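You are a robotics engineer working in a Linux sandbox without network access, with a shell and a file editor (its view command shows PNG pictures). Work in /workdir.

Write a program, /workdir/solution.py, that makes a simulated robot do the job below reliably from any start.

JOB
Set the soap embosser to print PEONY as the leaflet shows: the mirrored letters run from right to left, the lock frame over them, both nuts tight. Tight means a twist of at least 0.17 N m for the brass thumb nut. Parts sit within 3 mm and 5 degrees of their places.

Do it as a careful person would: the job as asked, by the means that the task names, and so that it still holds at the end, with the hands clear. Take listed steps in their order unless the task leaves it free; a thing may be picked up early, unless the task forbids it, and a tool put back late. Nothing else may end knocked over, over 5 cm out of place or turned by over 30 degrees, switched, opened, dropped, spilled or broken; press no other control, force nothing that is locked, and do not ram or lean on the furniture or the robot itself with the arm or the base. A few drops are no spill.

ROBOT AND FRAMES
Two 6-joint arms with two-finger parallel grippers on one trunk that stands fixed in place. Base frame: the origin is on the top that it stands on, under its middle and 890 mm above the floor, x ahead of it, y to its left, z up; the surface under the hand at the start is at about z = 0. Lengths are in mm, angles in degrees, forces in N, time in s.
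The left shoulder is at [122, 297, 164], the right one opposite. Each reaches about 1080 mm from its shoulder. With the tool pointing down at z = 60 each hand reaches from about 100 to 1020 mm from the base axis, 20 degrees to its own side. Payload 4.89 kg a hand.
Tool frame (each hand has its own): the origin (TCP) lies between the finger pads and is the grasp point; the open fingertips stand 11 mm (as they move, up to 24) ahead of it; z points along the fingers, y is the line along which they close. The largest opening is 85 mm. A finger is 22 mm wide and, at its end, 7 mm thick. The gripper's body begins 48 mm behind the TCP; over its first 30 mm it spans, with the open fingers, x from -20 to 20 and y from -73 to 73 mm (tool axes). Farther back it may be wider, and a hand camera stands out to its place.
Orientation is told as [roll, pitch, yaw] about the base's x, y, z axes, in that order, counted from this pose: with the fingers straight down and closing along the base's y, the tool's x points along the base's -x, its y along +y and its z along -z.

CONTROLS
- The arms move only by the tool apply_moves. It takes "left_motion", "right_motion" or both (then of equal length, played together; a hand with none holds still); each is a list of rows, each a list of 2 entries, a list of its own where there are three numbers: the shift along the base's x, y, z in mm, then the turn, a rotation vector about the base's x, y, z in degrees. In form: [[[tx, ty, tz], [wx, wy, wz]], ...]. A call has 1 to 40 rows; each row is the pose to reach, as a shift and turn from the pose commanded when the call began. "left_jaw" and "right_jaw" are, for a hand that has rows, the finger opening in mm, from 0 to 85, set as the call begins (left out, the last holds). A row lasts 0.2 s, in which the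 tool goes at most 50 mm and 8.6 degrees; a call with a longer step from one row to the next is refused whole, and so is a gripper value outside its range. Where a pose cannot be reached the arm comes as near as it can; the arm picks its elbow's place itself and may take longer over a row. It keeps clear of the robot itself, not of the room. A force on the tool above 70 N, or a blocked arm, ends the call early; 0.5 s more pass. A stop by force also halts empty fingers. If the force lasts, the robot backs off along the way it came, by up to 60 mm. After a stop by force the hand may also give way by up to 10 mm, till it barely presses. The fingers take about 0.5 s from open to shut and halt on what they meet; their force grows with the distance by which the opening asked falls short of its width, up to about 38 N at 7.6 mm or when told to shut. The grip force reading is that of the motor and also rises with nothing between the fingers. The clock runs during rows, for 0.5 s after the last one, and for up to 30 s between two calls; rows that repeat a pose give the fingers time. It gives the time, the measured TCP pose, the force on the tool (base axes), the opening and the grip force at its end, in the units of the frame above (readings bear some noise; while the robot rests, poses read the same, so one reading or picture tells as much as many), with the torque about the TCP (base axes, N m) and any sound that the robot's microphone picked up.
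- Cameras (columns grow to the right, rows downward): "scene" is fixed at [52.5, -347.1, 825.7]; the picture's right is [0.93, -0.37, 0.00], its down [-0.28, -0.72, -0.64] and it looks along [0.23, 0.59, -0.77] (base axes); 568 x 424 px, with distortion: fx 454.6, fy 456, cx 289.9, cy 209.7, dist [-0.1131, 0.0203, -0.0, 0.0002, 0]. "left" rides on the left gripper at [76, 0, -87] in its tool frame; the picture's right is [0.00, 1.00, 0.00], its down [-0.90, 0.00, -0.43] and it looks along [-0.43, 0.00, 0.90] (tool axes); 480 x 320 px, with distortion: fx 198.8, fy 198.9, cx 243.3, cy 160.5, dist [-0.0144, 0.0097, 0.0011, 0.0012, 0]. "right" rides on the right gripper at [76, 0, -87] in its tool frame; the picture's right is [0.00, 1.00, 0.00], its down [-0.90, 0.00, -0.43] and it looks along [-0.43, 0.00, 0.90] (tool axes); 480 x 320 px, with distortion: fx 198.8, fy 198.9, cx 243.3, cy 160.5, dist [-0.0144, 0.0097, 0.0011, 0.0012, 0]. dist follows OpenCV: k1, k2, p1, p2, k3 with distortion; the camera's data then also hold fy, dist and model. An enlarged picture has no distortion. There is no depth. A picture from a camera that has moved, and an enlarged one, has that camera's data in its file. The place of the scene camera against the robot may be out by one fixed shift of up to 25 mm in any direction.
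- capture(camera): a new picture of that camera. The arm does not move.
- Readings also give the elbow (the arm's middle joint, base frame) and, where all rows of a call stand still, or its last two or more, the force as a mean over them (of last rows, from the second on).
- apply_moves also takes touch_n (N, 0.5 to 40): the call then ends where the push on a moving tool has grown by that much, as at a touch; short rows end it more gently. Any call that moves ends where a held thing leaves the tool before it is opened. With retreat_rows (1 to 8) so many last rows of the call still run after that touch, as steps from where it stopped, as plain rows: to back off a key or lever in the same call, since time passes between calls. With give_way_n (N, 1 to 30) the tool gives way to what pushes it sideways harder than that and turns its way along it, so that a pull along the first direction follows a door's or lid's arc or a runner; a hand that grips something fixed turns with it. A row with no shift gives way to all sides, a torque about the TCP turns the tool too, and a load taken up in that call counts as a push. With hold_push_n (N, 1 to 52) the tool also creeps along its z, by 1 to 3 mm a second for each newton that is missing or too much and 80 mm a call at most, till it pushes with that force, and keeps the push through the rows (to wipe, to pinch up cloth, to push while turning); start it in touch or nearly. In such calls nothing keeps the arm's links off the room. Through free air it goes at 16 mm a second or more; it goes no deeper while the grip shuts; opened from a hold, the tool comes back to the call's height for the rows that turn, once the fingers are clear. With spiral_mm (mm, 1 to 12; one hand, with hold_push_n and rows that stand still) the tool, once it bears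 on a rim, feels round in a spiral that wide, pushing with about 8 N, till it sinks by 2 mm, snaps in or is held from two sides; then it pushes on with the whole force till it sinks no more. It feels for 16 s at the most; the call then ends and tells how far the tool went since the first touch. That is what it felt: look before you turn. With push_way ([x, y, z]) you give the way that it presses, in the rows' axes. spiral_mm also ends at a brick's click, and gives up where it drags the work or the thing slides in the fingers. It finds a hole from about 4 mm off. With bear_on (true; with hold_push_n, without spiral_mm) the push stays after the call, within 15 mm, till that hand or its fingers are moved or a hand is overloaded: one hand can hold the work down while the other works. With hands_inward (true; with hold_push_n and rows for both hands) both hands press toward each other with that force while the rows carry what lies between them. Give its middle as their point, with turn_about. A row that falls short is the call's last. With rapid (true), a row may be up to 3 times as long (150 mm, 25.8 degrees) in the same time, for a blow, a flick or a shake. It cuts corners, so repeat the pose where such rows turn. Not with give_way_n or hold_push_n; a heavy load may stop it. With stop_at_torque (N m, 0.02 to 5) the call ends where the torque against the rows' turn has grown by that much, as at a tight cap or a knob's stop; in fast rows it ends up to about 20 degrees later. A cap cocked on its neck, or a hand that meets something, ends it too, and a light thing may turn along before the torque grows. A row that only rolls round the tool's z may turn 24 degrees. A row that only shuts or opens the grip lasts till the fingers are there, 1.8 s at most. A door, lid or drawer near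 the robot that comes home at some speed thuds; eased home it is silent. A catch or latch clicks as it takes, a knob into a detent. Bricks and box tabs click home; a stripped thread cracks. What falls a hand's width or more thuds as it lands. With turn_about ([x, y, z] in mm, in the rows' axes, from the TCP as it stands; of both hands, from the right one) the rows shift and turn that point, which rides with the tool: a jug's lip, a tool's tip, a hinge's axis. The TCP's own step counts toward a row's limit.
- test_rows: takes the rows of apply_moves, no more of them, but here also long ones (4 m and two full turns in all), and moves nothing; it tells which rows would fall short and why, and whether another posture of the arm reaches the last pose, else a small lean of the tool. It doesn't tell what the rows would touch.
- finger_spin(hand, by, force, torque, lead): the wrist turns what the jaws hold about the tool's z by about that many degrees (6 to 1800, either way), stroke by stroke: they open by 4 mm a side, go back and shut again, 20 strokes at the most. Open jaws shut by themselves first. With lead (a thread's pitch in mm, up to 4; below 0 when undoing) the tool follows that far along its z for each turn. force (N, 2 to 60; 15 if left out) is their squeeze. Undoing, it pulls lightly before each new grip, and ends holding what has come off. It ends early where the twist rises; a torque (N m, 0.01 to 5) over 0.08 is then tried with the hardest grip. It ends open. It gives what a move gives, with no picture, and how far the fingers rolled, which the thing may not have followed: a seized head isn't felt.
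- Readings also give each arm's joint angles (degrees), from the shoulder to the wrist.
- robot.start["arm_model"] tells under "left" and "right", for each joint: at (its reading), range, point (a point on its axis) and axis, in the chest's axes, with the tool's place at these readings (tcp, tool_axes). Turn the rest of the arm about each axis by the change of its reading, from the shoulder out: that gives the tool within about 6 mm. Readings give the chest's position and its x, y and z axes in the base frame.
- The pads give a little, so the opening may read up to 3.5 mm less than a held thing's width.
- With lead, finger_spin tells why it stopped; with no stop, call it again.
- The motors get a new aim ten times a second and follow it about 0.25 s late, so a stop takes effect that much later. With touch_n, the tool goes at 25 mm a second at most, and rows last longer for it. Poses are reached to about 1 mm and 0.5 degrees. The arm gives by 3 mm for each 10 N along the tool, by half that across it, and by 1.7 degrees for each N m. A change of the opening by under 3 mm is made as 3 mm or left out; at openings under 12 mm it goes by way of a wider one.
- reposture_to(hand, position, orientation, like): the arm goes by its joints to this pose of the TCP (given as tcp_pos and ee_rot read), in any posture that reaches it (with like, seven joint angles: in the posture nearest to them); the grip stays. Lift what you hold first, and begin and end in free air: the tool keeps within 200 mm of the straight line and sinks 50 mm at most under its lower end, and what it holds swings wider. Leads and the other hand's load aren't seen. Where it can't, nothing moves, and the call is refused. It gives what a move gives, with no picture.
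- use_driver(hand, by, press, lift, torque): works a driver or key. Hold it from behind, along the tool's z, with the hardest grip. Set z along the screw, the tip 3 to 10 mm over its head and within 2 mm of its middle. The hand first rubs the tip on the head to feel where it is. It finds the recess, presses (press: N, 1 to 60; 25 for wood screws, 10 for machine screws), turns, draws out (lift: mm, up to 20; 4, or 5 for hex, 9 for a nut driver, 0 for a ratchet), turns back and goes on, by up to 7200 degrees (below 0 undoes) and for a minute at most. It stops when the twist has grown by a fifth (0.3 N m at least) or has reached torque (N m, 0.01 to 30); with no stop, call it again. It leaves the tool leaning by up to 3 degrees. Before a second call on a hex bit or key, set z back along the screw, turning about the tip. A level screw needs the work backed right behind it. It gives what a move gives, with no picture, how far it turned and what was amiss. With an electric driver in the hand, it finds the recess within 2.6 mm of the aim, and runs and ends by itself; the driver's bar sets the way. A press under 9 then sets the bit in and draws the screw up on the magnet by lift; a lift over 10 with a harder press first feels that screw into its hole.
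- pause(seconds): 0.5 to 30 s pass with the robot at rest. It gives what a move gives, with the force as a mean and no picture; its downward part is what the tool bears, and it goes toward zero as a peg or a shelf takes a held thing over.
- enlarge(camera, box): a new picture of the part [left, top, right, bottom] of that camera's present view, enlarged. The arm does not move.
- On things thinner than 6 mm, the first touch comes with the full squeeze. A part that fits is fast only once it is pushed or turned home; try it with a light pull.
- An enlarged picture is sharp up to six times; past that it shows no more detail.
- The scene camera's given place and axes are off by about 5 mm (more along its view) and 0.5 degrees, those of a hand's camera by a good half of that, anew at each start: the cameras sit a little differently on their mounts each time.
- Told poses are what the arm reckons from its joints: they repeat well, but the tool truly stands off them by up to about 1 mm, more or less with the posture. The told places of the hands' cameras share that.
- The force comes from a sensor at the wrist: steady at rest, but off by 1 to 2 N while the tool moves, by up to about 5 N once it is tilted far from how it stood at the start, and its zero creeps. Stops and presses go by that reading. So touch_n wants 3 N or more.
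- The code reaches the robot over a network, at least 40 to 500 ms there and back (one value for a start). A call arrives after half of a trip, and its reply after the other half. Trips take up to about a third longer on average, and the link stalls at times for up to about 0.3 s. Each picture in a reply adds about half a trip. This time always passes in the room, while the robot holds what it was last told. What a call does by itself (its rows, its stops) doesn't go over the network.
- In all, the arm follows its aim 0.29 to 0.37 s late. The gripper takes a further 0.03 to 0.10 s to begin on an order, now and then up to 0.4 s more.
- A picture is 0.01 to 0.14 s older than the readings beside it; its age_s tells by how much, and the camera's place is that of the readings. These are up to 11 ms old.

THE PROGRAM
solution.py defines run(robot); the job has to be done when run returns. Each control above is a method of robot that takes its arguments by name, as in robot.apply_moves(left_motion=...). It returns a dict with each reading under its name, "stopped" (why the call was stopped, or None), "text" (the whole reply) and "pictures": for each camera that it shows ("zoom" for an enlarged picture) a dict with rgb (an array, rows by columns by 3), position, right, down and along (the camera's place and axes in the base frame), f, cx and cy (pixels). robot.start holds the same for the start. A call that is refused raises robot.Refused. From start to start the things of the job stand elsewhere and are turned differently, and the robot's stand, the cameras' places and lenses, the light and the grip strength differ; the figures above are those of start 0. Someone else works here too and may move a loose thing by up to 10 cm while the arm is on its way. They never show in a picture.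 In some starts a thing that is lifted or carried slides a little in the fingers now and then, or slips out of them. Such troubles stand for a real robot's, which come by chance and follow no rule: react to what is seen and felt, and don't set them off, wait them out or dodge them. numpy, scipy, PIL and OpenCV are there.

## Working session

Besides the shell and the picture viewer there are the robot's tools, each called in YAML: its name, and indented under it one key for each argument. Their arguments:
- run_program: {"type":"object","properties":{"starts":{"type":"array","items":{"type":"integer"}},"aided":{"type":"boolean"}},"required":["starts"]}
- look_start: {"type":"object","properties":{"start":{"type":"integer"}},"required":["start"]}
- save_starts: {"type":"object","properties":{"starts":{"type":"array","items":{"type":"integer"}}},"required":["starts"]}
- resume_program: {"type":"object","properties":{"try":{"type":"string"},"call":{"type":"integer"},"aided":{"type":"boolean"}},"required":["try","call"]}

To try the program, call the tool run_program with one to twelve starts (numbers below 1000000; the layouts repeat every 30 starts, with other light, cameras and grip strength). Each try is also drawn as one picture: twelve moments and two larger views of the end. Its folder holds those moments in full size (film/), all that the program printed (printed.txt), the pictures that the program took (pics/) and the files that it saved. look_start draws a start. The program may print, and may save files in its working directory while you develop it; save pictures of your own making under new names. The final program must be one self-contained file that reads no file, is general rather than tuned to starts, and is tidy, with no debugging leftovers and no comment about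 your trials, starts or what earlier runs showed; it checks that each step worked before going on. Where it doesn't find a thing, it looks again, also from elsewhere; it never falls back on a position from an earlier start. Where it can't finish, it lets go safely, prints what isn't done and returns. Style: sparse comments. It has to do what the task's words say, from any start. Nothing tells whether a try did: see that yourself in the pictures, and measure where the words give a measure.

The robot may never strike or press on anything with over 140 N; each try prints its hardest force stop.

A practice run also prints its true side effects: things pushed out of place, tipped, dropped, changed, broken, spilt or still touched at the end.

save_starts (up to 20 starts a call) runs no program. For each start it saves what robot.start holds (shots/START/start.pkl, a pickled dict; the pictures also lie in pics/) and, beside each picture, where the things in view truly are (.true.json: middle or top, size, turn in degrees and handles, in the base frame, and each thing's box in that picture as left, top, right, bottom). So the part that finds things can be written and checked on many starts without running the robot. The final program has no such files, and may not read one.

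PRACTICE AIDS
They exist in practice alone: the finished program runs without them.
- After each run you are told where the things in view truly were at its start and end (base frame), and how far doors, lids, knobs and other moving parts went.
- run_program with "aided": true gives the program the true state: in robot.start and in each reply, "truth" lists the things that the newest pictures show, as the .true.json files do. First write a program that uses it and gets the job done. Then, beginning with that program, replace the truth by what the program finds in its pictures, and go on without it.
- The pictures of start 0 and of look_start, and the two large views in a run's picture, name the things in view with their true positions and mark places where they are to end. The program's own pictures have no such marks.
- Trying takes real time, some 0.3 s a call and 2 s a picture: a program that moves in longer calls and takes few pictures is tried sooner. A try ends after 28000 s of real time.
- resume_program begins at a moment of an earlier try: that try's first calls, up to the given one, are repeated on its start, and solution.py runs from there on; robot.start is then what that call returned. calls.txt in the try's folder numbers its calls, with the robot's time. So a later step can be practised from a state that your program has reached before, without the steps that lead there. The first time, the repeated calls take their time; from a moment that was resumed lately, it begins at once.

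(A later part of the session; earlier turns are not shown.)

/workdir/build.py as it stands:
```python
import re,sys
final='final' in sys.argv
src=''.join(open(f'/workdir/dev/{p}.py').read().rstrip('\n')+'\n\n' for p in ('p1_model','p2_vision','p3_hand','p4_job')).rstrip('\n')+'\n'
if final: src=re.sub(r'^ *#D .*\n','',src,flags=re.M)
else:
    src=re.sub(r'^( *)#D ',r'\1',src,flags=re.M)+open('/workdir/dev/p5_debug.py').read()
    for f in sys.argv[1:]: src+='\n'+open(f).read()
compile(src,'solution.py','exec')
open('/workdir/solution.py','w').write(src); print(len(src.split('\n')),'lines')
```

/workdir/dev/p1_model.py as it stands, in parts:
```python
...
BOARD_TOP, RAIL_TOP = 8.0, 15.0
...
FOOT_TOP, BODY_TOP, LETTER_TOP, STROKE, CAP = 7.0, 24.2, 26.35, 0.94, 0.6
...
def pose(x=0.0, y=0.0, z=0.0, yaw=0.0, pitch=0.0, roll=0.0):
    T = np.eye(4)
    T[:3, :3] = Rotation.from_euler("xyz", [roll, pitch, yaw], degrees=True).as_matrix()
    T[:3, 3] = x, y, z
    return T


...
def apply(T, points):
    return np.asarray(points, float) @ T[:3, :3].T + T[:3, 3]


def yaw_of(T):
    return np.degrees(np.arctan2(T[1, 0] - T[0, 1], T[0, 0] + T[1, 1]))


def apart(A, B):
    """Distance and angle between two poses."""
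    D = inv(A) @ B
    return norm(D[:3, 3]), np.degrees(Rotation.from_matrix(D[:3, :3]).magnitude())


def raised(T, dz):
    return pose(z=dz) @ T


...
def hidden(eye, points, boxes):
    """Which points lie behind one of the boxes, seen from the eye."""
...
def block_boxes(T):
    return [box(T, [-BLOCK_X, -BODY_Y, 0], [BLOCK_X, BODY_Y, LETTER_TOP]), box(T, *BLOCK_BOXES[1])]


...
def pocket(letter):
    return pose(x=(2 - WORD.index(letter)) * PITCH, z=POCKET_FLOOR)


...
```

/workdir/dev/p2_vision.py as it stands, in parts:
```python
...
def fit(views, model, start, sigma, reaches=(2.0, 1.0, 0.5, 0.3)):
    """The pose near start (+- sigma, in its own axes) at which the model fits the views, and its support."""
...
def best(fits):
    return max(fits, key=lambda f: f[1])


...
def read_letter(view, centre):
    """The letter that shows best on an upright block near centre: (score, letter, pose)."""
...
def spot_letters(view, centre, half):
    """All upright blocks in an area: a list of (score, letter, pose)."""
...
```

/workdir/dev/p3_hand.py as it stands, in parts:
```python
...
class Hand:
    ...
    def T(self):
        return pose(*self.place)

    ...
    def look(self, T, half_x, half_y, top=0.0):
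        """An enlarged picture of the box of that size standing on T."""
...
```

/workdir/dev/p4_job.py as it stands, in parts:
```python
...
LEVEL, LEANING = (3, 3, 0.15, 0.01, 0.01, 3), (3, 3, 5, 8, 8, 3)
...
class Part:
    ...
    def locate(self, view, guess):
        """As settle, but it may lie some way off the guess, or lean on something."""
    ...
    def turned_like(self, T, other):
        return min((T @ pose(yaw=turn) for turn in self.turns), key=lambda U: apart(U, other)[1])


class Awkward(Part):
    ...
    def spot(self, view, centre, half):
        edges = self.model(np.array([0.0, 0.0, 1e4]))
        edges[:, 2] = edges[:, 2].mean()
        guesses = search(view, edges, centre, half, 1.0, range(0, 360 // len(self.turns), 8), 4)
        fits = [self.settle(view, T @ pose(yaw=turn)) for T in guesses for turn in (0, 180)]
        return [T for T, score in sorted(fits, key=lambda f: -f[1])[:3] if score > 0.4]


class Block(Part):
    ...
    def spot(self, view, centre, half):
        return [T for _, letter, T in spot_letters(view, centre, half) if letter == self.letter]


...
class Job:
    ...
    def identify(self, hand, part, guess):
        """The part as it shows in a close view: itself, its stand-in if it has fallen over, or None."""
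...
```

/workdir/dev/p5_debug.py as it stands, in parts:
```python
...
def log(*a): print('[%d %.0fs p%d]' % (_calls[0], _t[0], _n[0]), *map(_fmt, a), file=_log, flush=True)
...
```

```bash
cd /workdir && sed -n 1,420p dev/p4_job.py
```

```text
# ---------------------------------------------------------------- parts

LEVEL, LEANING = (3, 3, 0.15, 0.01, 0.01, 3), (3, 3, 5, 8, 8, 3)
CLEAR_Z, CARRY_Z = 100.0, 50.0
TORQUE, LEAST_TORQUE = 0.26, 0.2


class Part:
    """A loose part: how it looks, how it is gripped, and where it was last seen (T)."""

    T, rests, fallen, crosswise = None, (BOARD_TOP, 0.0, BASE_TOP), (), None
    grip_x, grip_yaws, lean, first_turn = 0.0, (0,), 0, 0
    blocked = ()  # yaws at which the fingers met something beside it

    def grip_pose(self, yaw):
        return pose(self.grip_x, 0, self.tips, yaw, self.lean) @ pose(z=fingertip(self.width))

    def view(self, hand, T, margin):
        return hand.look(T, self.half[0] + margin, self.half[1] + margin, self.top)

    def settle(self, view, guess):
        """The best level fit near guess over the heights at which it may rest: (pose, support)."""
        top, fits = guess[:3, 3] + [0, 0, self.top], []
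        for z in self.rests:
            place = guess[:3, 3] + (view.eye - top) * (z - guess[2, 3]) / (view.eye - top)[2]
            fits.append(fit([view], self.model, pose(*place, yaw_of(guess)), LEVEL, (3, 1.5, 0.8, 0.4)))
        return best(fits)

    def locate(self, view, guess):
        """As settle, but it may lie some way off the guess, or lean on something."""
        found = self.settle(view, guess)
        if found[1] < 0.8:
            others = self.spot(view, guess[:3, 3], (self.half[0] + 20,) * 2)
            found = best([found] + [self.settle(view, self.turned_like(T, guess)) for T in others])
        if found[1] < 0.7:
            starts = [guess] + [found[0] @ pose(z=self.top) @ pose(pitch=a, roll=b) @ pose(z=-self.top)
                                for a, b in ((0, 0), (8, 0), (-8, 0), (0, 12), (0, -12))]
            T, score = best(fit([view], self.model, T, LEANING, (4, 2.5, 1.5, 0.8, 0.4)) for T in starts)
            found = best([found, (T, score - 0.15)])
        return found

    def turned_like(self, T, other):
        return min((T @ pose(yaw=turn) for turn in self.turns), key=lambda U: apart(U, other)[1])


class Awkward(Part):
    """Stands in for a part that must be set down anew first.

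    R is the part's pose in a level frame in which the fingers close along y and a fallen part's top
    points to -x. Taken with the hand leaning one way and set down leaning the other, it stands up.
    """

    sure = 0.55

    def __init__(self, outline, R, top, width, grip_x, tips, turns=(0,), lean=-25):
        self.model = lambda eye: moved(R, outline(apply(inv(R), eye)))
        self.R, self.half, self.top, self.turns = R, (14, 14), top, turns
        self.width, self.opening, self.grip_x, self.tips, self.lean = width, width + 10, grip_x, tips, lean

    def spot(self, view, centre, half):
        edges = self.model(np.array([0.0, 0.0, 1e4]))
        edges[:, 2] = edges[:, 2].mean()
        guesses = search(view, edges, centre, half, 1.0, range(0, 360 // len(self.turns), 8), 4)
        fits = [self.settle(view, T @ pose(yaw=turn)) for T in guesses for turn in (0, 180)]
        return [T for T, score in sorted(fits, key=lambda f: -f[1])[:3] if score > 0.4]


class Block(Part):
    half, top = (BLOCK_X, FOOT_Y), LETTER_TOP
    width, opening, tips = 19, 27, 10.0
    grip_x, grip_yaws = -3.0, (0, 180)  # off centre, so that the fingers clear the letter set before
    rim, sure, side, droop = BASE_TOP - 1, 0.55, 270, 0.1
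    rests = (*Part.rests, POCKET_FLOOR)
    boxes = staticmethod(block_boxes)

    def __init__(self, letter):
        self.letter, self.name, self.model = letter, f"letter {letter}", block_model(letter)
        self.turns = (0, 180) if letter in SAME_UPSIDE_DOWN else (0,)
        self.seat = pocket(letter)
        self.crosswise = Awkward(self.model, pose(yaw=90), LETTER_TOP, 13.5, 0, 12, (0, 180), lean=0)
        self.fallen = [Awkward(block_outline, pose(13, 0, BLOCK_X, 0, -90), 2 * BLOCK_X, 19, -5, 5.5),
                       Awkward(block_outline, pose(13, 0, 14.1, 0, -101.5) @ pose(yaw=90), 26, 13.5, -2, 10),
                       Awkward(block_outline, pose(0, 0, LETTER_TOP, 0, 180), LETTER_TOP, 26, -3, 16, (0, 180))]

    def spot(self, view, centre, half):
        return [T for _, letter, T in spot_letters(view, centre, half) if letter == self.letter]


class Frame(Part):
    name, half, top = "lock frame", (92, 20), FRAME_TOP
    width, opening, tips, turns = 40, 50, 1.0, (0, 180)
    rim, sure, side, droop = POCKET_FLOOR + BODY_TOP, 0.5, -280, 1.0
    rests = (RAIL_TOP, BOARD_TOP, 0.0, FRAME_SEAT, POCKET_FLOOR + LETTER_TOP)
    model, boxes, seat = staticmethod(frame_model), staticmethod(frame_boxes), pose(z=FRAME_SEAT)

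    def spot(self, view, centre, half):
        return search(view, FRAME_EDGES, centre, half, 1.5, range(0, 180, 3))


class Nut(Part):
    half, top = (NUT_RADIUS, NUT_RADIUS), NUT_TOP
    width, opening, tips = 24, 33, 5.0
    turns, grip_yaws, first_turn = range(0, 360, 20), range(0, 360, 45), 140
    rim, sure, side, droop = STUD_TOP, 0.65, -280, 0.1
    rests = (*Part.rests, FRAME_SEAT + FRAME_TOP)
    model, boxes = staticmethod(nut_model), staticmethod(nut_boxes)

    def __init__(self, end):
        self.name, self.height = f"nut at the {WORD[0 if end > 0 else -1]} end", 0.0
        self.seat = pose(x=end * STUD_X, z=FRAME_SEAT + FRAME_TOP)
        self.fallen = [Awkward(nut_outline, pose(0, 0, NUT_TOP, 0, 180), NUT_TOP, 24, 0, 5, range(0, 360, 30)),
                       Awkward(nut_outline, pose(9.75, 0, 12.3, 0, -90), 24.5, 24, -1.5, 8)]

    def spot(self, view, centre, half):
        return [T for T in search(view, NUT_EDGES, centre, half, 1.0, [0], 6) if self.settle(view, T)[1] > 0.4]


# ---------------------------------------------------------------- the job

class Job:
    def __init__(self, robot):
        readings = dict(robot.start)
        self.robot, self.hands = robot, [Hand(robot, side, readings) for side in ("right", "left")]
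        self.hand, self.base, self.built = self.hands[0], None, Assembly()
        self.blocks, self.frame, self.nuts = [Block(c) for c in WORD], Frame(), [Nut(1), Nut(-1)]
        self.to_tighten = self.nuts + self.nuts[:1]
        self.lost_at = None

    def use(self, hand):
        """The other arm waits high up, out of the way."""
        for other in self.hands:
            if other is not hand:
                other.park()
        self.hand = hand
        return hand

    # Looking

    def stations(self, near, shift):
        """Takes a camera to places straight over the work area, the nearest first."""
        for step in (0, -200, 200, -400, 400, -600, 600, -800, 800):
            y = near + shift + step
            if -520 < y < 570:
                hand = self.use(self.hand if self.hand.sign * y > -150 else self.hands[int(y > 0)])
                hand.travel(pose(370, y, 170, 0, 25), CLEAR_Z, jaw=85)
                yield hand, y

    def find_base(self):
        for shift in (0, 100):
            for hand, y in self.stations(0, shift):
                view = hand.look(pose(300, y), 250, 300)
                for guess in search(view, BASE_EDGES, [300, y, 0], (220, 300), 2.0, range(-180, 0, 3), 2):
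                    close = hand.look(guess, 125, 45, STUD_TOP)
                    sigma = (5, 5, 0.15 if hand.calibrated else 6, 0.01, 0.01, 4)
                    T, score = best(fit_base(close, self.built.model, guess @ pose(yaw=turn), sigma)
                                    for turn in ((0, 180) if self.built.letters else (0,)))
                    #D log('base', score, guess, T); show(close, self.built.model, T)
                    if score > 0.5:
                        self.base = pose(*T[:2, 3], 0, yaw_of(T))
                        return
        raise Trouble("the embosser base was not found")

    def calibrate(self, hand):
        """Learns how the hand's camera truly sits from views of the base."""
        self.use(hand)
        views, easy = [], hand.easy_yaw(self.base[:2, 3])
        for z, yaw in ((190, 0), (100, -100), (100, 0), (65, 50), (100, 100)):
            hand.travel(pose(*self.base[:2, 3], z, 0.5 * easy + yaw), CLEAR_Z - 35, jaw=85)
            views.append(hand.look(self.base, 106, 41, STUD_TOP))
        lens, base, score = calibrate(views, self.built.model, self.base)
        #D log('calibrated', hand.side, lens, base, score); [show(v, self.built.model, base) for v in views]
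        if score < 0.55:
            self.base = None
            raise Trouble("the views of the base did not agree")
        hand.lens, hand.calibrated, self.base = lens, True, base

    def vantage(self, hand, above, more=()):
        """The pose near this one from which the base shows best around the point below it."""
        def merit(T):
            camera = T @ hand.camera
            edges = moved(self.base, self.built.model(apply(inv(self.base), camera[:3, 3])))
            blockers, overhang = finger_boxes(T, hand.gap) + list(more), 0
            if hand.part:
                blockers += hand.part.boxes(T @ hand.held)
                overhang = max(0, T[0, 3] + abs((T @ hand.held)[0, 0]) * hand.part.half[0] - 440)
            q = apply(inv(camera), edges[:, :3])
            seen = ~hidden(camera[:3, 3], edges[:, :3], blockers) & (abs(q[:, :2]) < q[:, 2:] * [1.1, 0.7]).all(1)
            weight = seen * np.exp(-norm(edges[:, :2] - above[:2, 3], axis=1) / 80)
            least = np.linalg.eigvalsh(edges[:, 6:8].T @ (weight[:, None] * edges[:, 6:8]))[0]
            return np.sqrt(max(least, 0)) - hand.strain(T) - overhang / 5 - apart(T, above)[0] / 50
        turn = pose(yaw=yaw_of(above))
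        return max((pose(*apply(turn, [x, y, 0])) @ above for x in (0, 30, 60) for y in (-45, 0, 45)), key=merit)

    def sight_base(self, hand, more=()):
        """Measures the base from where the hand is."""
        view = hand.look(self.base, 104, 39, STUD_TOP)
        view.blockers += list(more) + (hand.part.boxes(hand.T @ hand.held) if hand.part else [])
        T, score = fit_base(view, self.built.model, self.base, LEVEL)
        #D log('sight_base', T, score); show(view, self.built.model, T)
        if score < 0.45:
            self.base = None
            raise Trouble("the base is not where it was")
        self.base = pose(*T[:2, 3], 0, yaw_of(T))
        return T

    def identify(self, hand, part, guess):
        """The part as it shows in a close view: itself, its stand-in if it has fallen over, or None."""
        view, found = part.view(hand, guess, 16), [(0, None)]
        for kind in (part, *part.fallen):
            kind.T, score = kind.locate(view, guess)
            #D log('identify', part.name, (part, *part.fallen).index(kind), kind.T, score)
            if kind is part or read_letter(view, kind.T[:3, 3])[0] < 0.62:
                found.append((score - kind.sure, kind))
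        kind = max(found, key=lambda f: f[0])[1]
        #D show(view, (kind or part).model, (kind or part).T)
        return kind

    def find(self, part):
        wide, lost = part.half[0], self.lost_at is not None
        near = self.lost_at if lost else self.base[1, 3] + part.side
        for shift, thorough in ((0, lost), (100, True), (50, True)):
            for hand, y in self.stations(near, shift):
                for x in (305, 170, 430) if thorough else (305,):
                    centre = [x, y, part.rests[0]]
                    view = hand.look(pose(*centre), 90 + wide, 125 + wide)
                    for kind in (part, *part.fallen) if thorough else (part,):
                        for guess in kind.spot(view, centre, (100 + wide, 140 + wide)):
                            if all(norm((self.base @ nut.seat - guess)[:2, 3]) > 24 for nut in self.built.nuts):
                                found = self.identify(hand, part, guess)
                                if found:
                                    return found
        raise Trouble("it was not found")

    def clear_spots(self, hand):
        """Poses on empty ground with room along their x for a leaning hand, the emptiest first."""
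        centre, spots = [280, np.clip(hand.place[1], -300, 350), 15], []
        busy, points = clutter(hand.look(pose(*centre), 130, 250), centre, (130, 260), 2.0)
        near_base = (abs(apply(inv(self.base), points)[..., :2]) < [145, 80]).all(2)
        outside = (abs(points[..., :2] - centre[:2]) > [90, 150]).any(2)
        for yaw, anchor in ((90, 15), (-90, 65)):
            cost = cv2.blur(busy, (51, 81), anchor=(25, anchor)) + 3 * cv2.blur(busy, (23, 23)) + near_base + outside
            spots += [(cost[p], pose(*points[p][:2], BOARD_TOP, yaw)) for p in peaks(-cost, 21, 3, -1)]
        #D log('spots', *[a for s in sorted(spots, key=lambda s: s[0]) for a in s]); cv2.imwrite('busy%03d.png' % _n[0], busy * 255)
        return sorted(spots, key=lambda s: s[0])

    # Taking and setting down

    def choose_grip(self, part, goals):
        """The hand, grip and goal that take the part most easily to one of the goals (cost, pose), or None."""
        options = []
        for hand, turn, yaw, (cost, goal) in product(self.hands, part.turns, part.grip_yaws, goals):
            grip = part.grip_pose(yaw)
            take, put = part.T @ pose(yaw=turn) @ grip, goal @ grip
            cost += hand.strain(take) + hand.strain(put) + 1.5 * (hand is not self.hand) + 0.3 * (grip[0, 0] < 0)
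            room = WRIST_RANGE + wrap(yaw_of(put) - hand.easy_yaw(put[:2, 3]))
            if cost < 100 and room > part.first_turn and all(abs(wrap(yaw_of(take) - a, 180)) > 35 for a in part.blocked):
                options.append((cost, hand, turn, grip, goal, take, put))
        for cost, hand, turn, grip, goal, take, put in sorted(options, key=lambda o: o[0])[:12]:
            if self.use(hand).reaches(raised(take, 50), take, raised(take, 50), raised(put, 40), put):
                #D log('grip', hand.side, cost, take, put)
                part.T = part.T @ pose(yaw=turn)
                return hand, grip, goal
        return None

    def pick(self, part, hand, grip):
        above, yaw = part.top - part.tips + 14, yaw_of(grip)
        for height in (CLEAR_Z, 0, 0):
            over = apply(part.T, [part.grip_x, 0, part.tips + above])
            hand.travel(pose(*over + [0, 0, fingertip(part.width)], yaw_of(part.T) + yaw), height, jaw=part.opening)
            view = part.view(hand, part.T, 9)
            T, score = part.locate(view, part.T)
            #D log('hover', T, score); show(view, part.model, T)
            if score < part.sure - 0.05:
                raise Trouble("it is not where it was")
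            off, part.T = apart(T, part.T)[0], T
            if off < 3:
                break
        take = part.T @ grip
        hand.move(raised(take, above - 6), raised(take, above - 8))
        if hand.feel(raised(take, 5), 3) or hand.feel(take, 1.5):
            if hand.place[2] > take[2, 3] + 3.5:
                part.blocked += (yaw_of(take),)
                raise Trouble("the fingers met something on the way down")
            hand.move(raised(hand.T, 1))
        #D log('at grasp', inv(take) @ hand.T)
        hand.grip(0)
        if abs(hand.gap - part.width) > 2.5:
            hand.grip(part.opening)
            raise Trouble("the fingers did not close on it")
        hand.part, hand.held, part.blocked = part, inv(grip), ()
        hand.held[[0, 2], 3] = (inv(hand.T) @ part.T)[[0, 2], 3]
        #D log('held', hand.gap, hand.held)
        hand.lift(max(CARRY_Z, part.T[2, 3] + 20))

    def swing(self, hand, goal):
        """A long part is turned near the robot, clear of what stands at the back."""
        stops = []
        if hand.part.half[0] > 50 and apart(hand.T, goal)[1] > 10:
            stops = [pose(x=min(0, 290 - T[0, 3])) @ T for T in (hand.T, goal)]
        hand.move(*stops, goal)

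    def release(self, hand):
        part, hand.part = hand.part, None
        hand.grip(part.opening)

    def set_down(self, hand, goal):
        """Sets the held part on whatever is at goal, and takes the hand up."""
        hand.lift(CARRY_Z)
        put = goal @ inv(hand.held)
        over = pose(*put[:2, 3], max(hand.place[2], put[2, 3] + 30), yaw_of(put))
        self.swing(hand, over)
        hand.move(raised(put, 30), raised(put, 12))
        hand.feel(raised(put, -22), 1.5, force=4)
        #D log('set down', hand.T @ hand.held, hand.gap)
        self.release(hand)
        hand.move(raised(hand.T, 45), raised(over, 20))

    def shift(self, part):
        """Takes a part to empty ground, turning it up on the way if it has fallen over."""
        righting = pose(z=14, pitch=85) @ pose(z=-part.top / 2) if part.lean else np.eye(4)
        choice = self.choose_grip(part, [(20 * cost, T @ righting) for cost, T in self.clear_spots(self.hand)])
        if not choice:
            part.blocked = ()
            raise Trouble("it is out of reach")
        hand, grip, goal = choice
        self.pick(part, hand, grip)
        self.set_down(hand, goal)
        self.lost_at = goal[1, 3]

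    def fetch(self, part):
        """Picks the part up with a grip that can take it to its seat."""
        for _ in range(4):
            found = self.find(part)
            if found is part:
                choice = self.choose_grip(part, [(0, self.base @ part.seat)])
                if choice:
                    self.pick(part, *choice[:2])
                    return self.hand
                if part.blocked and part.crosswise:
                    found, part.blocked = part.crosswise, ()
                    found.T = part.T @ inv(found.R)
            self.shift(found)
        raise Trouble("it could not be brought into a good position")

    # Fitting

    def check_hold(self, hand):
        """Measures how the part sits in the fingers; it may have slid."""
        part, expected = hand.part, hand.T @ hand.held
        view = part.view(hand, expected, 7)
        T, score = fit([view], part.model, expected, (1, 1, 0.05, part.droop, part.droop, 0.7), (1.5, 0.8, 0.4, 0.3))
        slid, other = best(fit([view], part.model, raised(expected, -dz), (1.5, 1, 3, 1, 1, 1), (2, 1, 0.5, 0.3))
                           for dz in (0, 3, 6, 9))
        #D log('check_hold', hand.gap, inv(hand.T) @ T, score, 'slid', inv(hand.T) @ slid, other)
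        if score < 0.8 * other or apart(T, expected)[0] > 1.8 or (expected - slid)[2, 3] > 1.3:
            #D log('SLID')
            T, score = slid, other
        if score < 0.4:
            T, score = best(fit([view], part.model, raised(expected, -dz), LEANING, (5, 3, 1.5, 0.8, 0.4))
                            for dz in (0, 4, 8))
            #D log('LOOSE', inv(hand.T) @ T, score)
        #D show(view, part.model, T)
        if score < 0.4:
            raise Trouble("it has shifted in the fingers")
        hand.held = inv(hand.T) @ T

    def carry(self, hand):
        """Takes the part near its seat, to where the base shows well, and measures both."""
        seat = self.base @ hand.part.seat
        self.swing(hand, self.vantage(hand, raised(seat, CARRY_Z - seat[2, 3]) @ inv(hand.held)))
        self.check_hold(hand)
        return self.sight_base(hand) @ hand.part.seat

    def height(self, hand, seat):
        return (hand.T @ hand.held - seat)[2, 3]

    def lower(self, hand, seat):
        """Brings the held part over its seat and down until it touches."""
        part = hand.part
        rim = part.rim - part.seat[2, 3]
        hand.lift(CARRY_Z - 3)
        above = raised(seat, CARRY_Z - seat[2, 3]) @ inv(hand.held)
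        hand.move(above)
        hand.square_up(above, 0.25 if part.half[0] > 50 else 0.8)
        gain = 1.0
        for height in (7, 5.8, 4.6, 3.4, 2.2):
            miss = (seat - hand.T @ hand.held)[:3, 3]
            if height < 7 and norm(miss[:2]) < 0.35:
                break
            if hand.feel(pose(*miss * [gain, gain, 1] + [0, 0, rim + height]) @ hand.T, 2):
                return
            gain = 0.5
        hand.feel(raised(hand.T, -self.height(hand, seat) - 2), 1)
        #D log('lowered', inv(seat) @ hand.T @ hand.held, hand.reading('force'))

    def seated(self, hand, seat):
        return self.height(hand, seat) < 3

    def caught(self, hand, seat):
        """Gives a nut its first turn and tries it with a light pull."""
        if self.height(hand, seat) > STUD_TOP - seat[2, 3] + 4:
            return False
        start = hand.T
        turns = [seat @ pose(yaw=a) @ inv(seat) @ start for a in np.linspace(0, -hand.part.first_turn, 21)]
        hand.play([hand.place_of(T) for T in turns[1:]], hold_push_n=4)
        #D log('turned', inv(seat) @ hand.T @ hand.held, hand.reading('force'), hand.readings['stopped'])
        holds = hand.feel(raised(hand.T, 5), 1, force=3)
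        #D log('pulled', holds, inv(seat) @ hand.T @ hand.held, hand.reading('force'))
        if not holds:
            hand.move(raised(start, 5))
            hand.feel(raised(start, -3), 1)
        return holds

    def insert(self, hand, is_home):
        for _ in range(3):
            seat = self.carry(hand)
            self.lower(hand, seat)
            if is_home(hand, seat):
                return
```

```bash
cd /workdir && sed -n 420,900p dev/p4_job.py
```

```text
                return
            touch = hand.place[2]
            hand.play([hand.place] * 3, hold_push_n=8, spiral_mm=2.5)
            #D log('spiral', inv(seat) @ hand.T @ hand.held, hand.reading('force'), hand.readings['stopped'])
            if is_home(hand, seat) or touch - hand.place[2] > hand.part.rim - seat[2, 3] - 1.7:
                return
            hand.lift(CARRY_Z)
        raise Trouble("it did not go in")

    def gauge(self, hand, part, sigma, heights=(0,)):
        """Where a part that has been let go sits against its seat, and the support for that."""
        new = part.boxes(self.base @ part.seat)
        hand.rise(CLEAR_Z - 20)
        hand.move(self.vantage(hand, hand.T, new))
        seat = self.sight_base(hand, new) @ part.seat
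        view = part.view(hand, seat, 9)
        view.blockers += [box(self.base, [-100, -35, 0], [100, 35, BASE_TOP])]
        view.blockers += [] if part in self.nuts else self.built.boxes(self.base)
        T, score = best(fit([view], part.model, raised(seat, z), sigma) for z in heights)
        #D log('gauge', part.name, inv(seat) @ T, score); show(view, part.model, T)
        return inv(seat) @ T, score

    def place(self, part):
        hand = self.fetch(part)
        self.insert(hand, self.seated)
        self.release(hand)
        off, score = self.gauge(hand, part, (1, 1, 0.3, 0.3, 0.3, 2))
        if score < part.sure or norm(off[:3, 3]) > 2:
            raise Trouble("it does not sit in its place")
        if part is self.frame:
            self.built.frame = part.seat @ pose(*off[:2, 3], 0, yaw_of(off))
        else:
            self.built.letters.append(part.letter)

    def start_nut(self, nut):
        hand = self.fetch(nut)
        self.insert(hand, self.caught)
        self.release(hand)
        nut.height = 5.0
        self.built.nuts.append(nut)

    def gauge_nut(self, hand, nut):
        """Measures how high the nut stands on its stud; returns its pose."""
        off, score = self.gauge(hand, nut, (0.5, 0.5, 3, 0.3, 0.3, 0.01), (0, 3, 6))
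        if score < nut.sure:
            raise Trouble("it does not show clearly on its stud")
        nut.height = off[2, 3]
        return self.base @ nut.seat @ pose(*off[:3, 3])

    def tighten(self, nut):
        seat = self.base @ nut.seat
        grips = [(hand, pose(*seat[:3, 3], yaw) @ nut.grip_pose(0)) for hand in self.hands for yaw in range(0, 360, 30)]
        hand, grip = min(grips, key=lambda g: g[0].strain(g[1]) + 1.5 * (g[0] is not self.hand))
        self.use(hand).travel(raised(grip, 30), CLEAR_Z - 20, jaw=nut.opening)
        grip = pose(*self.gauge_nut(hand, nut)[:3, 3], yaw_of(grip)) @ nut.grip_pose(0)
        hand.move(raised(grip, 25), raised(grip, 13))
        if hand.feel(grip, 2):
            raise Trouble("the fingers met something on the way down")
        stopped = None
        for _ in range(4):
            stopped = stopped or hand.call("finger_spin", hand=hand.side, by=1800, force=20, torque=TORQUE,
                                           lead=THREAD)["stopped"]
            #D log('spin', hand.T, hand.readings['fingers rolled'], stopped)
        self.gauge_nut(hand, nut)
        twist = re.search(r"([\d.]+) N m", stopped or "")
        if not ("torque asked" in (stopped or "") or twist and float(twist[1]) >= LEAST_TORQUE):
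            raise Trouble("it did not come tight")
        if nut.height > 3:
            raise Trouble("it is stiff, but not down on the frame")
        self.to_tighten.pop(0)

    # The whole

    def steps_left(self):
        built = self.built
        steps = [(f"calibrating the {h.side} camera", self.calibrate, h) for h in self.hands if not h.calibrated]
        steps += [(f"setting the {b.name}", self.place, b) for b in self.blocks if b.letter not in built.letters]
        steps += [("laying the lock frame", self.place, self.frame)] * (built.frame is None)
        steps += [(f"starting the {n.name}", self.start_nut, n) for n in self.nuts if n not in built.nuts]
        return steps + [(f"tightening the {n.name}", self.tighten, n) for n in self.to_tighten]

    def clear(self):
        """Puts a part that is still held back where it was taken, and raises the hand."""
        if self.hand.part:
            self.set_down(self.hand, self.hand.part.T)
        self.hand.rise(CLEAR_Z - 20)

    def work(self):
        failures = Counter()
        while self.steps_left() and max(failures.values(), default=0) < 7:
            name, step, subject = self.steps_left()[0]
            try:
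                self.clear()
                if self.base is None:
                    self.find_base()
                step(subject)
                self.lost_at = None
                #D state(self)
            except (Trouble, self.robot.Refused) as trouble:
                print(f"While {name}: {trouble}")
                #D show(self.hand.look(pose(*self.hand.place[:2]), 120, 120), frame_model, pose(z=-1000))
                failures[name] += 1
                self.lost_at = self.hand.place[1]

    def finish(self):
        for last_step in (self.clear, self.hand.park):
            try:
                last_step()
            except (Trouble, self.robot.Refused) as trouble:
                print(f"While clearing the hands: {trouble}")
        left = dict.fromkeys(name for name, _, _ in self.steps_left())
        print("Not done: " + "; ".join(left) if left else f"The embosser is set to {WORD} and both nuts are tight.")


def run(robot):
    job = Job(robot)
    try:
        job.work()
    finally:
        job.finish()
```

View /workdir/start0/pics/000_scene.png

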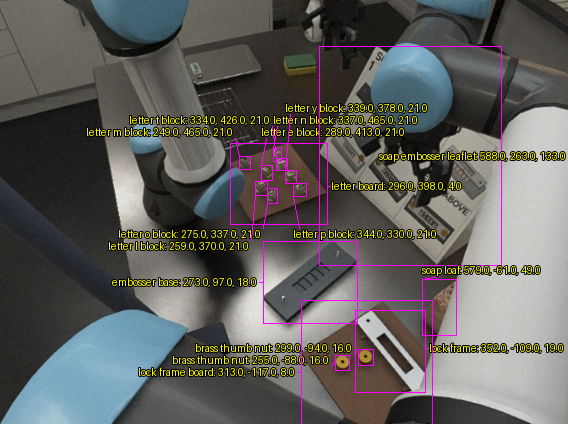

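```bash
cd /workdir && ls runs | tail -12 && cat runs/026*/log.txt | cut -c1-210 | head -150
```

```text
018_start3
019_start3
020_start3
021_start3
022_start3
023_start3
024_start3
025_start0
025_start1
025_start2
025_start4
026_start1
[0 0s p0] ===== a
[3 72s p2] identify letter P 0 <358.15 175.06 7.99 | -85.47 0.00 0.00> 0.82
[3 72s p2] identify letter P 1 <359.93 172.15 -1.32 | -85.72 -8.93 4.41> 0.26
[3 72s p2] identify letter P 2 <356.91 175.22 7.98 | 4.95 -0.00 -0.00> 0.81
[3 72s p2] identify letter P 3 <360.00 173.71 -8.96 | -85.16 0.02 4.46> 0.63
[3 72s p2]    TRUTH letter p block [357.0, 175.0, 21.0] -86.00 0
[4 72s p3] spots 0.08 <210.00 72.40 8.00 | 90.00 0.00 0.00> 0.09 <278.00 62.40 8.00 | 90.00 0.00 0.00> 0.13 <336.00 58.40 8.00 | 90.00 0.00 0.00> 0.14 <236.00 106.40 8.00 | -90.00 0.00 0.00> 0.15 <318.00 174.40
[4 72s p3] grip left 3.73 <357.34 185.26 41.92 | -85.47 -25.00 0.00> <236.00 86.61 34.00 | -90.00 60.00 0.00>
[6 83s p4] hover <358.35 174.69 8.02 | -85.52 0.00 0.00> 0.97
[9 88s p4] at grasp <0.08 -0.14 0.46 | 0.02 -0.30 -0.29>
[10 90s p4] held 18.70 <-5.38 0.00 -35.59 | 0.00 25.00 0.00>
[14 101s p4] set down <235.68 119.79 8.50 | -90.38 84.90 -0.56> 18.70
[16 106s p4] TIPPED
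[19 111s p6] identify letter P 0 <235.05 101.12 8.11 | 90.98 6.01 15.85> 0.18
[19 111s p6] identify letter P 1 <240.48 105.96 8.00 | 92.06 0.00 -0.00> 0.83
[19 111s p6] identify letter P 2 <243.17 103.68 -5.74 | 83.25 7.24 -49.43> 0.71
[19 111s p6] identify letter P 3 <251.18 105.46 42.85 | 91.71 1.99 5.14> 0.30
[20 111s p7] spots 0.10 <370.00 175.90 8.00 | -90.00 0.00 0.00> 0.11 <190.00 199.90 8.00 | -90.00 0.00 0.00> 0.11 <212.00 1.90 8.00 | 90.00 0.00 0.00> 0.12 <328.00 73.90 8.00 | 90.00 0.00 0.00> 0.14 <190.00 193
[20 111s p7] grip left 2.55 <241.03 90.75 35.43 | 92.06 -25.00 -0.00> <190.00 180.71 38.96 | -90.00 60.00 0.00>
[22 122s p8] hover <236.90 106.99 -0.09 | 92.80 0.00 0.00> 0.86
[24 123s p9] hover <237.02 106.97 -0.04 | 91.64 0.00 -0.00> 0.89
[27 129s p9] at grasp <0.61 0.64 -0.05 | -0.30 -0.00 0.06>
[28 131s p9] held 19.10 <1.56 0.00 -31.34 | 0.00 25.00 0.00>
[32 147s p9] set down <189.87 206.76 13.48 | -92.52 84.99 -2.87> 19.10
[38 158s p11] identify letter P 0 <340.85 330.77 -0.00 | -83.11 0.00 0.00> 0.16
[38 158s p11] identify letter P 1 <343.74 326.39 -2.89 | -89.24 -17.81 11.77> 0.53
[38 158s p11] identify letter P 2 <344.48 312.58 8.00 | -173.75 -0.00 -0.00> 0.45
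[38 158s p11] identify letter P 3 <341.23 329.60 3.72 | -79.72 3.99 -8.06> 0.26
[39 158s p12] identify letter P 0 <340.62 331.28 -0.01 | 100.25 -0.00 -0.00> 0.13
[39 158s p12] identify letter P 1 <340.86 324.45 -0.01 | 15.44 -0.00 -0.00> 0.50
[39 158s p12] identify letter P 2 <340.74 317.67 7.98 | 7.07 -0.00 0.00> 0.69
[39 158s p12] identify letter P 3 <342.21 326.03 7.99 | 96.55 0.00 -0.00> 0.30
[40 158s p13] identify letter P 0 <341.90 318.35 7.94 | -80.79 -0.00 0.00> 0.70
[40 158s p13] identify letter P 1 <342.08 330.85 0.02 | 96.64 -0.00 0.00> 0.49
[40 158s p13] identify letter P 2 <339.59 312.85 20.01 | 4.53 -0.00 -0.00> 0.61
[40 158s p13] identify letter P 3 <343.34 325.18 -9.05 | -82.27 6.20 5.73> 0.51
[40 158s p13] grip left 0.24 <341.42 321.31 42.14 | -80.79 -0.00 0.00> <239.65 -73.47 48.20 | -156.95 0.00 0.00>
[42 175s p14] hover <343.59 317.81 8.01 | -80.54 0.00 0.00> 0.77
[45 180s p14] at grasp <0.20 0.17 -0.61 | -0.06 -0.20 -0.00>
[46 182s p14] held 18.70 <2.68 0.00 -33.70 | 0.00 0.00 0.00>
[49 187s p15]    truth in hand letter n block [  2.4   0.4 -20.8] yaw 0 tilt 1
[49 187s p15] check_hold 18.70 <1.39 0.20 -33.68 | 0.15 0.09 -0.00> 0.28 slid <1.08 -0.32 -35.27 | -0.37 0.47 -0.74> 0.25
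[49 187s p15] SLID
[49 187s p15] LOOSE <-4.99 -2.47 -25.16 | 1.36 -2.38 -3.83> 0.40
[50 187s p16]    truth in hand letter n block [  2.4   0.4 -20.8] yaw 0 tilt 1
[50 187s p16] sight_base <268.22 -61.23 -0.07 | -156.99 -0.00 -0.00> 0.88
[53 206s p16] spiral <-6.37 -2.98 9.61 | 0.11 -0.25 -0.58> [0.1, 0.2, 1.0] stopped in row 3 (left hand): it sank and bears again, or is held from two sides; the commanded pose is now the measured one
[57 210s p17] sight_base <268.29 -61.33 0.01 | -157.02 -0.00 -0.00> 0.86
[58 210s p18] gauge letter P <0.30 -0.21 -0.07 | -0.40 0.08 -0.03> 0.65
[58 210s p18] ===== b
[62 219s p20] identify letter E 0 <298.33 268.02 7.97 | 48.78 -0.00 -0.00> 0.95
[62 219s p20] identify letter E 1 <302.26 270.72 20.00 | -34.60 -0.00 0.00> 0.34
[62 219s p20] identify letter E 2 <299.84 266.71 8.00 | 139.35 -0.00 -0.00> 0.77
[62 219s p20] identify letter E 3 <302.45 264.99 2.49 | 49.07 -2.70 -5.66> 0.64
[62 219s p20]    TRUTH letter e block [298.0, 268.0, 21.0] 49.00 0
[63 219s p21] spots 0.08 <334.00 176.80 8.00 | -90.00 0.00 0.00> 0.09 <278.00 64.80 8.00 | 90.00 0.00 0.00> 0.09 <334.00 60.80 8.00 | 90.00 0.00 0.00> 0.09 <334.00 62.80 8.00 | 90.00 0.00 0.00> 0.13 <348.00 308
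[63 219s p21] grip left 2.26 <307.53 259.95 43.93 | 138.78 -25.00 -0.00> <334.00 155.17 36.18 | -90.00 60.00 0.00>
[65 231s p22] hover <298.34 268.00 8.00 | 138.78 0.00 0.00> 0.00
[65 231s p22] TROUBLE it is not where it was
[65 231s p22]  in wrap_
    try: f()
         ~^^
  File "solution.py", line 1299, in b
    def b(): tip(E,pose(yaw=90),13.5,-2,14,LETTER_TOP); j.place(E)
             ~~~^^^^^^^^^^^^^^^^^^^^^^^^^^^^^^^^^^^^^^
  File "solution.py", line 1289, in tip
    a=Awkward(f.model, R, top, width, gx, tips, (0,180) if f is part else (0,)); a.T=f.T@inv(R); j.shift(a); log('TIPPED')
                                                                                                 ~~~~~~~^^^
  File "solution.py", line 1005, in shift
    self.pick(part, hand, grip)
    ~~~~~~~~~^^^^^^^^^^^^^^^^^^
  File "solution.py", line 953, in pick
    raise Trouble("it is not where it was")
<run_path>.Trouble: it is not where it was

[66 232s p22] ===== c
[70 240s p24] identify letter O 0 <278.51 166.36 7.96 | 94.99 -0.00 -0.00> 0.90
[70 240s p24] identify letter O 1 <277.66 164.54 0.00 | 103.11 -0.00 -0.00> 0.27
[70 240s p24] identify letter O 2 <275.42 165.28 0.02 | 4.64 0.00 0.00> 0.71
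[70 240s p24] identify letter O 3 <282.23 166.93 7.95 | 94.27 0.00 -0.00> 0.68
[70 240s p24]    TRUTH letter o block [278.0, 166.0, 21.0] -86.00 0
[71 240s p25] spots 0.08 <336.00 176.60 8.00 | -90.00 0.00 0.00> 0.09 <278.00 64.60 8.00 | 90.00 0.00 0.00> 0.09 <336.00 58.60 8.00 | 90.00 0.00 0.00> 0.10 <346.00 182.60 8.00 | 90.00 0.00 0.00> 0.11 <340.00 30
[71 240s p25] grip left 1.97 <279.40 156.18 41.89 | 94.99 -25.00 -0.00> <336.00 156.81 34.00 | -90.00 60.00 0.00>
[73 250s p26] hover <278.55 166.51 8.03 | 94.43 0.00 -0.00> 0.98
[76 256s p26] at grasp <-0.67 0.10 0.24 | -0.30 0.10 -0.34>
[77 258s p26] held 18.70 <-4.39 0.00 -35.42 | 0.00 25.00 0.00>
[81 274s p26] set down <336.45 190.19 15.85 | -90.69 85.10 -0.58> 18.70
[83 280s p26] TIPPED
[86 284s p28] identify letter O 0 <336.88 176.58 20.00 | 91.67 0.00 0.00> 0.15
[86 284s p28] identify letter O 1 <337.08 177.09 7.97 | 89.92 -0.00 0.00> 0.93
[86 284s p28] identify letter O 2 <340.50 174.84 19.91 | 87.72 11.05 -16.34> 0.56
[86 284s p28] identify letter O 3 <338.26 170.76 6.65 | 89.08 13.94 -13.69> 0.31
[87 284s p29] identify letter O 0 <335.16 188.93 -17.34 | -98.88 76.47 -10.69> 0.32
[87 284s p29] identify letter O 1 <337.05 176.90 7.97 | 90.39 -0.00 -0.00> 0.81
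[87 284s p29] identify letter O 2 <341.38 179.06 4.36 | -85.14 5.90 21.70> 0.32
[87 284s p29] identify letter O 3 <338.16 170.73 6.74 | -91.24 -13.84 13.51> 0.31
[88 284s p30] identify letter O 0 <345.09 266.92 19.99 | 2.11 -0.00 0.00> 0.27
[88 284s p30] identify letter O 1 <347.81 257.79 -0.01 | 92.69 -0.00 0.00> 0.43
[88 284s p30] identify letter O 2 <345.81 270.35 7.99 | -1.24 -0.00 0.00> 0.57
[88 284s p30] identify letter O 3 <345.26 269.59 20.01 | -1.21 -0.00 0.00> 0.43
[89 284s p31] identify letter O 0 <243.17 254.79 -2.78 | 142.69 4.46 10.70> 0.26
[89 284s p31] identify letter O 1 <244.15 260.43 0.01 | 141.04 0.00 -0.00> 0.25
[89 284s p31] identify letter O 2 <249.17 258.51 7.99 | 140.97 0.00 -0.00> 0.84
[89 284s p31] identify letter O 3 <248.31 259.19 0.06 | 51.28 -0.00 -0.00> 0.93
[90 284s p32] identify letter O 0 <349.82 233.34 3.55 | 8.64 0.11 17.31> 0.16
[90 284s p32] identify letter O 1 <356.30 230.39 -32.80 | 8.83 0.79 5.83> 0.32
[90 284s p32] identify letter O 2 <354.18 223.35 8.01 | -170.03 0.00 0.00> 0.69
[90 284s p32] identify letter O 3 <350.99 217.60 24.36 | 7.90 -1.62 9.25> 0.28
[91 284s p33] identify letter O 0 <241.94 255.79 3.74 | -37.61 5.05 -9.83> 0.18
[91 284s p33] identify letter O 1 <247.00 262.98 -0.00 | -39.01 -0.00 -0.00> 0.28
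[91 284s p33] identify letter O 2 <246.39 260.73 8.00 | -38.71 0.00 0.00> 0.91
[91 284s p33] identify letter O 3 <249.46 258.28 0.03 | -128.78 0.00 0.00> 0.75
[91 284s p33]    TRUTH letter o block [337.0, 176.0, 15.0] -114.00 90
[92 284s p34] spots 0.06 <276.00 46.20 8.00 | 90.00 0.00 0.00> 0.06 <274.00 170.20 8.00 | -90.00 0.00 0.00> 0.09 <336.00 312.20 8.00 | 90.00 0.00 0.00> 0.11 <274.00 176.20 8.00 | 90.00 0.00 0.00> 0.13 <338.00 3
[92 284s p34] grip left 1.40 <238.75 244.95 27.20 | 51.22 -25.00 -0.00> <274.00 151.45 40.81 | -90.00 60.00 0.00>
[94 312s p35] hover <248.14 254.23 8.05 | 44.26 -0.00 -0.00> 0.32
[94 312s p35] TROUBLE it is not where it was
[94 312s p35] , line 1300, in c
    def c(): tip(O,pose(),19,0,12,LETTER_TOP); tip(O,pose(yaw=180),26,-7,5.5,13.7); j.place(O)
                                               ~~~^^^^^^^^^^^^^^^^^^^^^^^^^^^^^^^^
  File "solution.py", line 1289, in tip
    a=Awkward(f.model, R, top, width, gx, tips, (0,180) if f is part else (0,)); a.T=f.T@inv(R); j.shift(a); log('TIPPED')
                                                                                                 ~~~~~~~^^^
  File "solution.py", line 1005, in shift
    self.pick(part, hand, grip)
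    ~~~~~~~~~^^^^^^^^^^^^^^^^^^
  File "solution.py", line 953, in pick
    raise Trouble("it is not where it was")
<run_path>.Trouble: it is not where it was

[95 314s p35] ===== d
[100 326s p37] identify nut at the P end 0 <295.79 -309.00 8.01 | -0.00 0.00 0.00> 0.96
[100 326s p37] identify nut at the P end 1 <295.04 -308.42 7.97 | -0.14 -0.00 -0.00> 0.54
[100 326s p37] identify nut at the P end 2 <297.98 -311.17 20.00 | 2.38 0.00 0.00> 0.25
[100 326s p37]    TRUTH brass thumb nut [257.0, -266.0, 16.0] -95.00 0
[100 326s p37]    TRUTH brass thumb nut [294.0, -310.0, 16.0] -107.00 0
[101 326s p38] spots 0.11 <266.00 -352.00 8.00 | 90.00 0.00 0.00> 0.13 <190.00 -220.00 8.00 | 90.00 0.00 0.00> 0.13 <262.00 -358.00 8.00 | -90.00 0.00 0.00> 0.14 <320.00 -152.00 8.00 | -90.00 0.00 0.00> 0.15 <2
[102 334s p38] grip left 4.53 <285.63 -309.00 36.79 | -0.00 -25.00 0.00> <320.00 -172.32 33.97 | -90.00 60.00 0.00>
[104 341s p39] hover <295.48 -309.61 8.06 | -0.67 -0.00 -0.00> 0.96
[107 347s p39] at grasp <0.06 -0.61 -0.30 | 0.24 -0.30 0.11>
[108 348s p39] held 24.50 <-3.17 0.00 -30.07 | 0.00 25.00 0.00>
[112 361s p39] set down <319.84 -144.94 14.27 | -90.86 84.70 -0.55> 24.50
[114 368s p39] TIPPED
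[117 373s p41] identify nut at the P end 0 <258.34 -266.64 7.98 | 0.00 -0.00 0.00> 0.96
[117 373s p41] identify nut at the P end 1 <256.91 -268.78 7.96 | -1.25 -0.00 0.00> 0.45
[117 373s p41] identify nut at the P end 2 <261.79 -259.72 20.00 | -0.38 -0.00 -0.00> 0.27
[117 373s p41]    TRUTH brass thumb nut [257.0, -266.0, 16.0] -95.00 0
[117 373s p41]    TRUTH brass thumb nut [318.0, -153.0, 13.0] -179.00 90
[118 373s p42] spots 0.12 <190.00 -6.10 8.00 | 90.00 0.00 0.00> 0.14 <190.00 5.90 8.00 | -90.00 0.00 0.00> 0.22 <244.00 -160.10 8.00 | -90.00 0.00 0.00> 0.25 <296.00 -292.10 8.00 | 90.00 0.00 0.00> 0.26 <296.00
[118 373s p42] grip left 3.00 <271.50 -266.64 37.76 | -180.00 -25.00 -0.00> <190.00 -10.42 36.63 | -90.00 60.00 0.00>
```

```bash
cd /workdir && rm -rf dev_bak2 && cp -r dev dev_bak2 && python - <<'E'
p='dev/p4_job.py'; s=open(p).read()
def rep(a,b):
    global s
    assert s.count(a)==1,(s.count(a),a); s=s.replace(a,b)
rep('''            T, score = best(fit([view], self.model, T, LEANING, (4, 2.5, 1.5, 0.8, 0.4)) for T in starts)
            found = best([found, (T, score - 0.15)])
        return found
''','''            fits = [fit([view], self.model, T, LEANING, (4, 2.5, 1.5, 0.8, 0.4)) for T in starts]
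            found = best([found] + [(T, score - 0.15) for T, score in fits if T[2, 2] > 0.9 and -1 < T[2, 3] < 45])
        return found if self.is_at(view, found[0]) else (found[0], 0.0)

    def is_at(self, view, T):
        """A second test, where the edges alone could be those of something else."""
        return True
''')
rep('''    def spot(self, view, centre, half):
        return [T for _, letter, T in spot_letters(view, centre, half) if letter == self.letter]
''','''    def spot(self, view, centre, half):
        return [T for _, letter, T in spot_letters(view, centre, half) if letter == self.letter]

    def is_at(self, view, T):
        below = apply(T, [0, 0, BODY_TOP]) - [0, 0, BODY_TOP]
        score, letter, read = read_letter(view, below)
        #D log('   read', letter, score, inv(T) @ read)
        distance, angle = apart(self.turned_like(read, T), pose(*below, yaw_of(T)))
        return score > 0.6 and letter == self.letter and distance < 3 and angle < 15
''')
rep('''        view, found = part.view(hand, guess, 16), [(0, None)]
        for kind in (part, *part.fallen):
            kind.T, score = kind.locate(view, guess)
            #D log('identify', part.name, (part, *part.fallen).index(kind), kind.T, score)
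            if kind is part or read_letter(view, kind.T[:3, 3])[0] < 0.62:
                found.append((score - kind.sure, kind))
        kind = max(found, key=lambda f: f[0])[1]
''','''        view, found = part.view(hand, guess, 16), [(0, None)]
        standing = [T for score, _, T in spot_letters(view, [*guess[:2, 3], BOARD_TOP], (45, 45)) if score > 0.72]
        standing = [b for T in standing for b in block_boxes(T)]
        for kind in (part, *part.fallen):
            kind.T, score = kind.locate(view, guess)
            middle = apply(kind.T, [[0, 0, kind.top / 2]])
            #D log('identify', part.name, (part, *part.fallen).index(kind), kind.T, score, 'vetoed' * bool(hidden(view.eye, 2 * middle - view.eye, standing)[0]))
            if kind is part or not hidden(view.eye, 2 * middle - view.eye, standing)[0]:
                found.append((score - kind.sure, kind))
            if kind is part and score > 0.85:
                break
        kind = max(found, key=lambda f: f[0])[1]
''')
rep('''                for x in (305, 170, 430) if thorough else (305,):
                    centre = [x, y, part.rests[0]]
                    view = hand.look(pose(*centre), 90 + wide, 125 + wide)
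                    for kind in (part, *part.fallen) if thorough else (part,):
                        for guess in kind.spot(view, centre, (100 + wide, 140 + wide)):
                            if all(norm((self.base @ nut.seat - guess)[:2, 3]) > 24 for nut in self.built.nuts):
                                found = self.identify(hand, part, guess)
                                if found:
                                    return found
''','''                centres = [[x, y, part.rests[0]] for x in ((305, 170, 430) if thorough else (305,))]
                views = [hand.look(pose(*centre), 90 + wide, 125 + wide) for centre in centres]
                for kind, (view, centre) in product((part, *part.fallen) if thorough else (part,), zip(views, centres)):
                    for guess in kind.spot(view, centre, (100 + wide, 140 + wide)):
                        found = self.identify(hand, part, guess)
                        if found and not self.taken(found.T):
                            return found
''')
rep('''    def clear_spots(self, hand):''','''    def taken(self, T):
        """Whether this is the place of a part that is on the embosser already."""
        seats = [nut.seat for nut in self.built.nuts] + [pocket(c) for c in self.built.letters]
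        return any(norm((self.base @ seat - T)[:2, 3]) < 12 for seat in seats)

    def clear_spots(self, hand):''')
rep('''; cv2.imwrite('busy%03d.png' % _n[0], busy * 255)''','')
rep('''            T, score = best(fit([view], part.model, raised(expected, -dz), LEANING, (5, 3, 1.5, 0.8, 0.4))
                            for dz in (0, 4, 8))
            #D log('LOOSE', inv(hand.T) @ T, score)
''','''            T, score = best(fit([view], part.model, raised(expected, -dz), LEANING, (5, 3, 1.5, 0.8, 0.4))
                            for dz in (0, 4, 8))
            score -= 0.1
            #D log('LOOSE', inv(hand.T) @ T, score)
''')
open(p,'w').write(s)
E
grep -h "check_hold" runs/025*/log.txt | awk '{print}' | sed -E 's/.*check_hold ([0-9.]+) <[^>]*> ([0-9.]+) slid <[^>]*> ([0-9.]+)/\1 \2 \3/' | tr '\n' ';'; python build.py
```

```text
18.80 0.90 0.90;18.70 0.90 0.86;18.70 0.89 0.90;18.70 0.77 0.73;18.70 0.63 0.65;18.70 0.56 0.63;40.00 0.94 0.94;24.50 0.94 0.94;24.50 0.92 0.92;18.80 0.78 0.90;18.80 0.93 0.84;18.80 0.86 0.90;18.80 0.13 0.88;18.80 0.78 0.78;40.00 0.37 0.96;24.40 0.91 0.93;24.90 0.91 0.94;24.40 0.84 0.94;24.40 0.83 0.94;24.10 0.93 0.93;24.10 0.92 0.93;24.10 0.94 0.94;24.10 0.94 0.94;24.10 0.93 0.93;24.10 0.93 0.93;18.90 0.86 0.76;18.90 0.94 0.94;18.90 0.93 0.93;18.90 0.67 0.67;18.90 0.69 0.69;40.00 0.71 0.77;24.80 0.88 0.94;24.80 0.93 0.93;1300 lines
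```

```bash
cd /workdir && grep -n "def is_at\|def taken\|standing" dev/p4_job.py | head && python build.py && ls runs | tail -3
```

```text
43:    def is_at(self, view, T):
93:    def is_at(self, view, T):
221:        standing = [T for score, _, T in spot_letters(view, [*guess[:2, 3], BOARD_TOP], (45, 45)) if score > 0.72]
222:        standing = [b for T in standing for b in block_boxes(T)]
226:            #D log('identify', part.name, (part, *part.fallen).index(kind), kind.T, score, 'vetoed' * bool(hidden(view.eye, 2 * middle - view.eye, standing)[0]))
227:            if kind is part or not hidden(view.eye, 2 * middle - view.eye, standing)[0]:
249:    def taken(self, T):
1300 lines
025_start2
025_start4
026_start1
```

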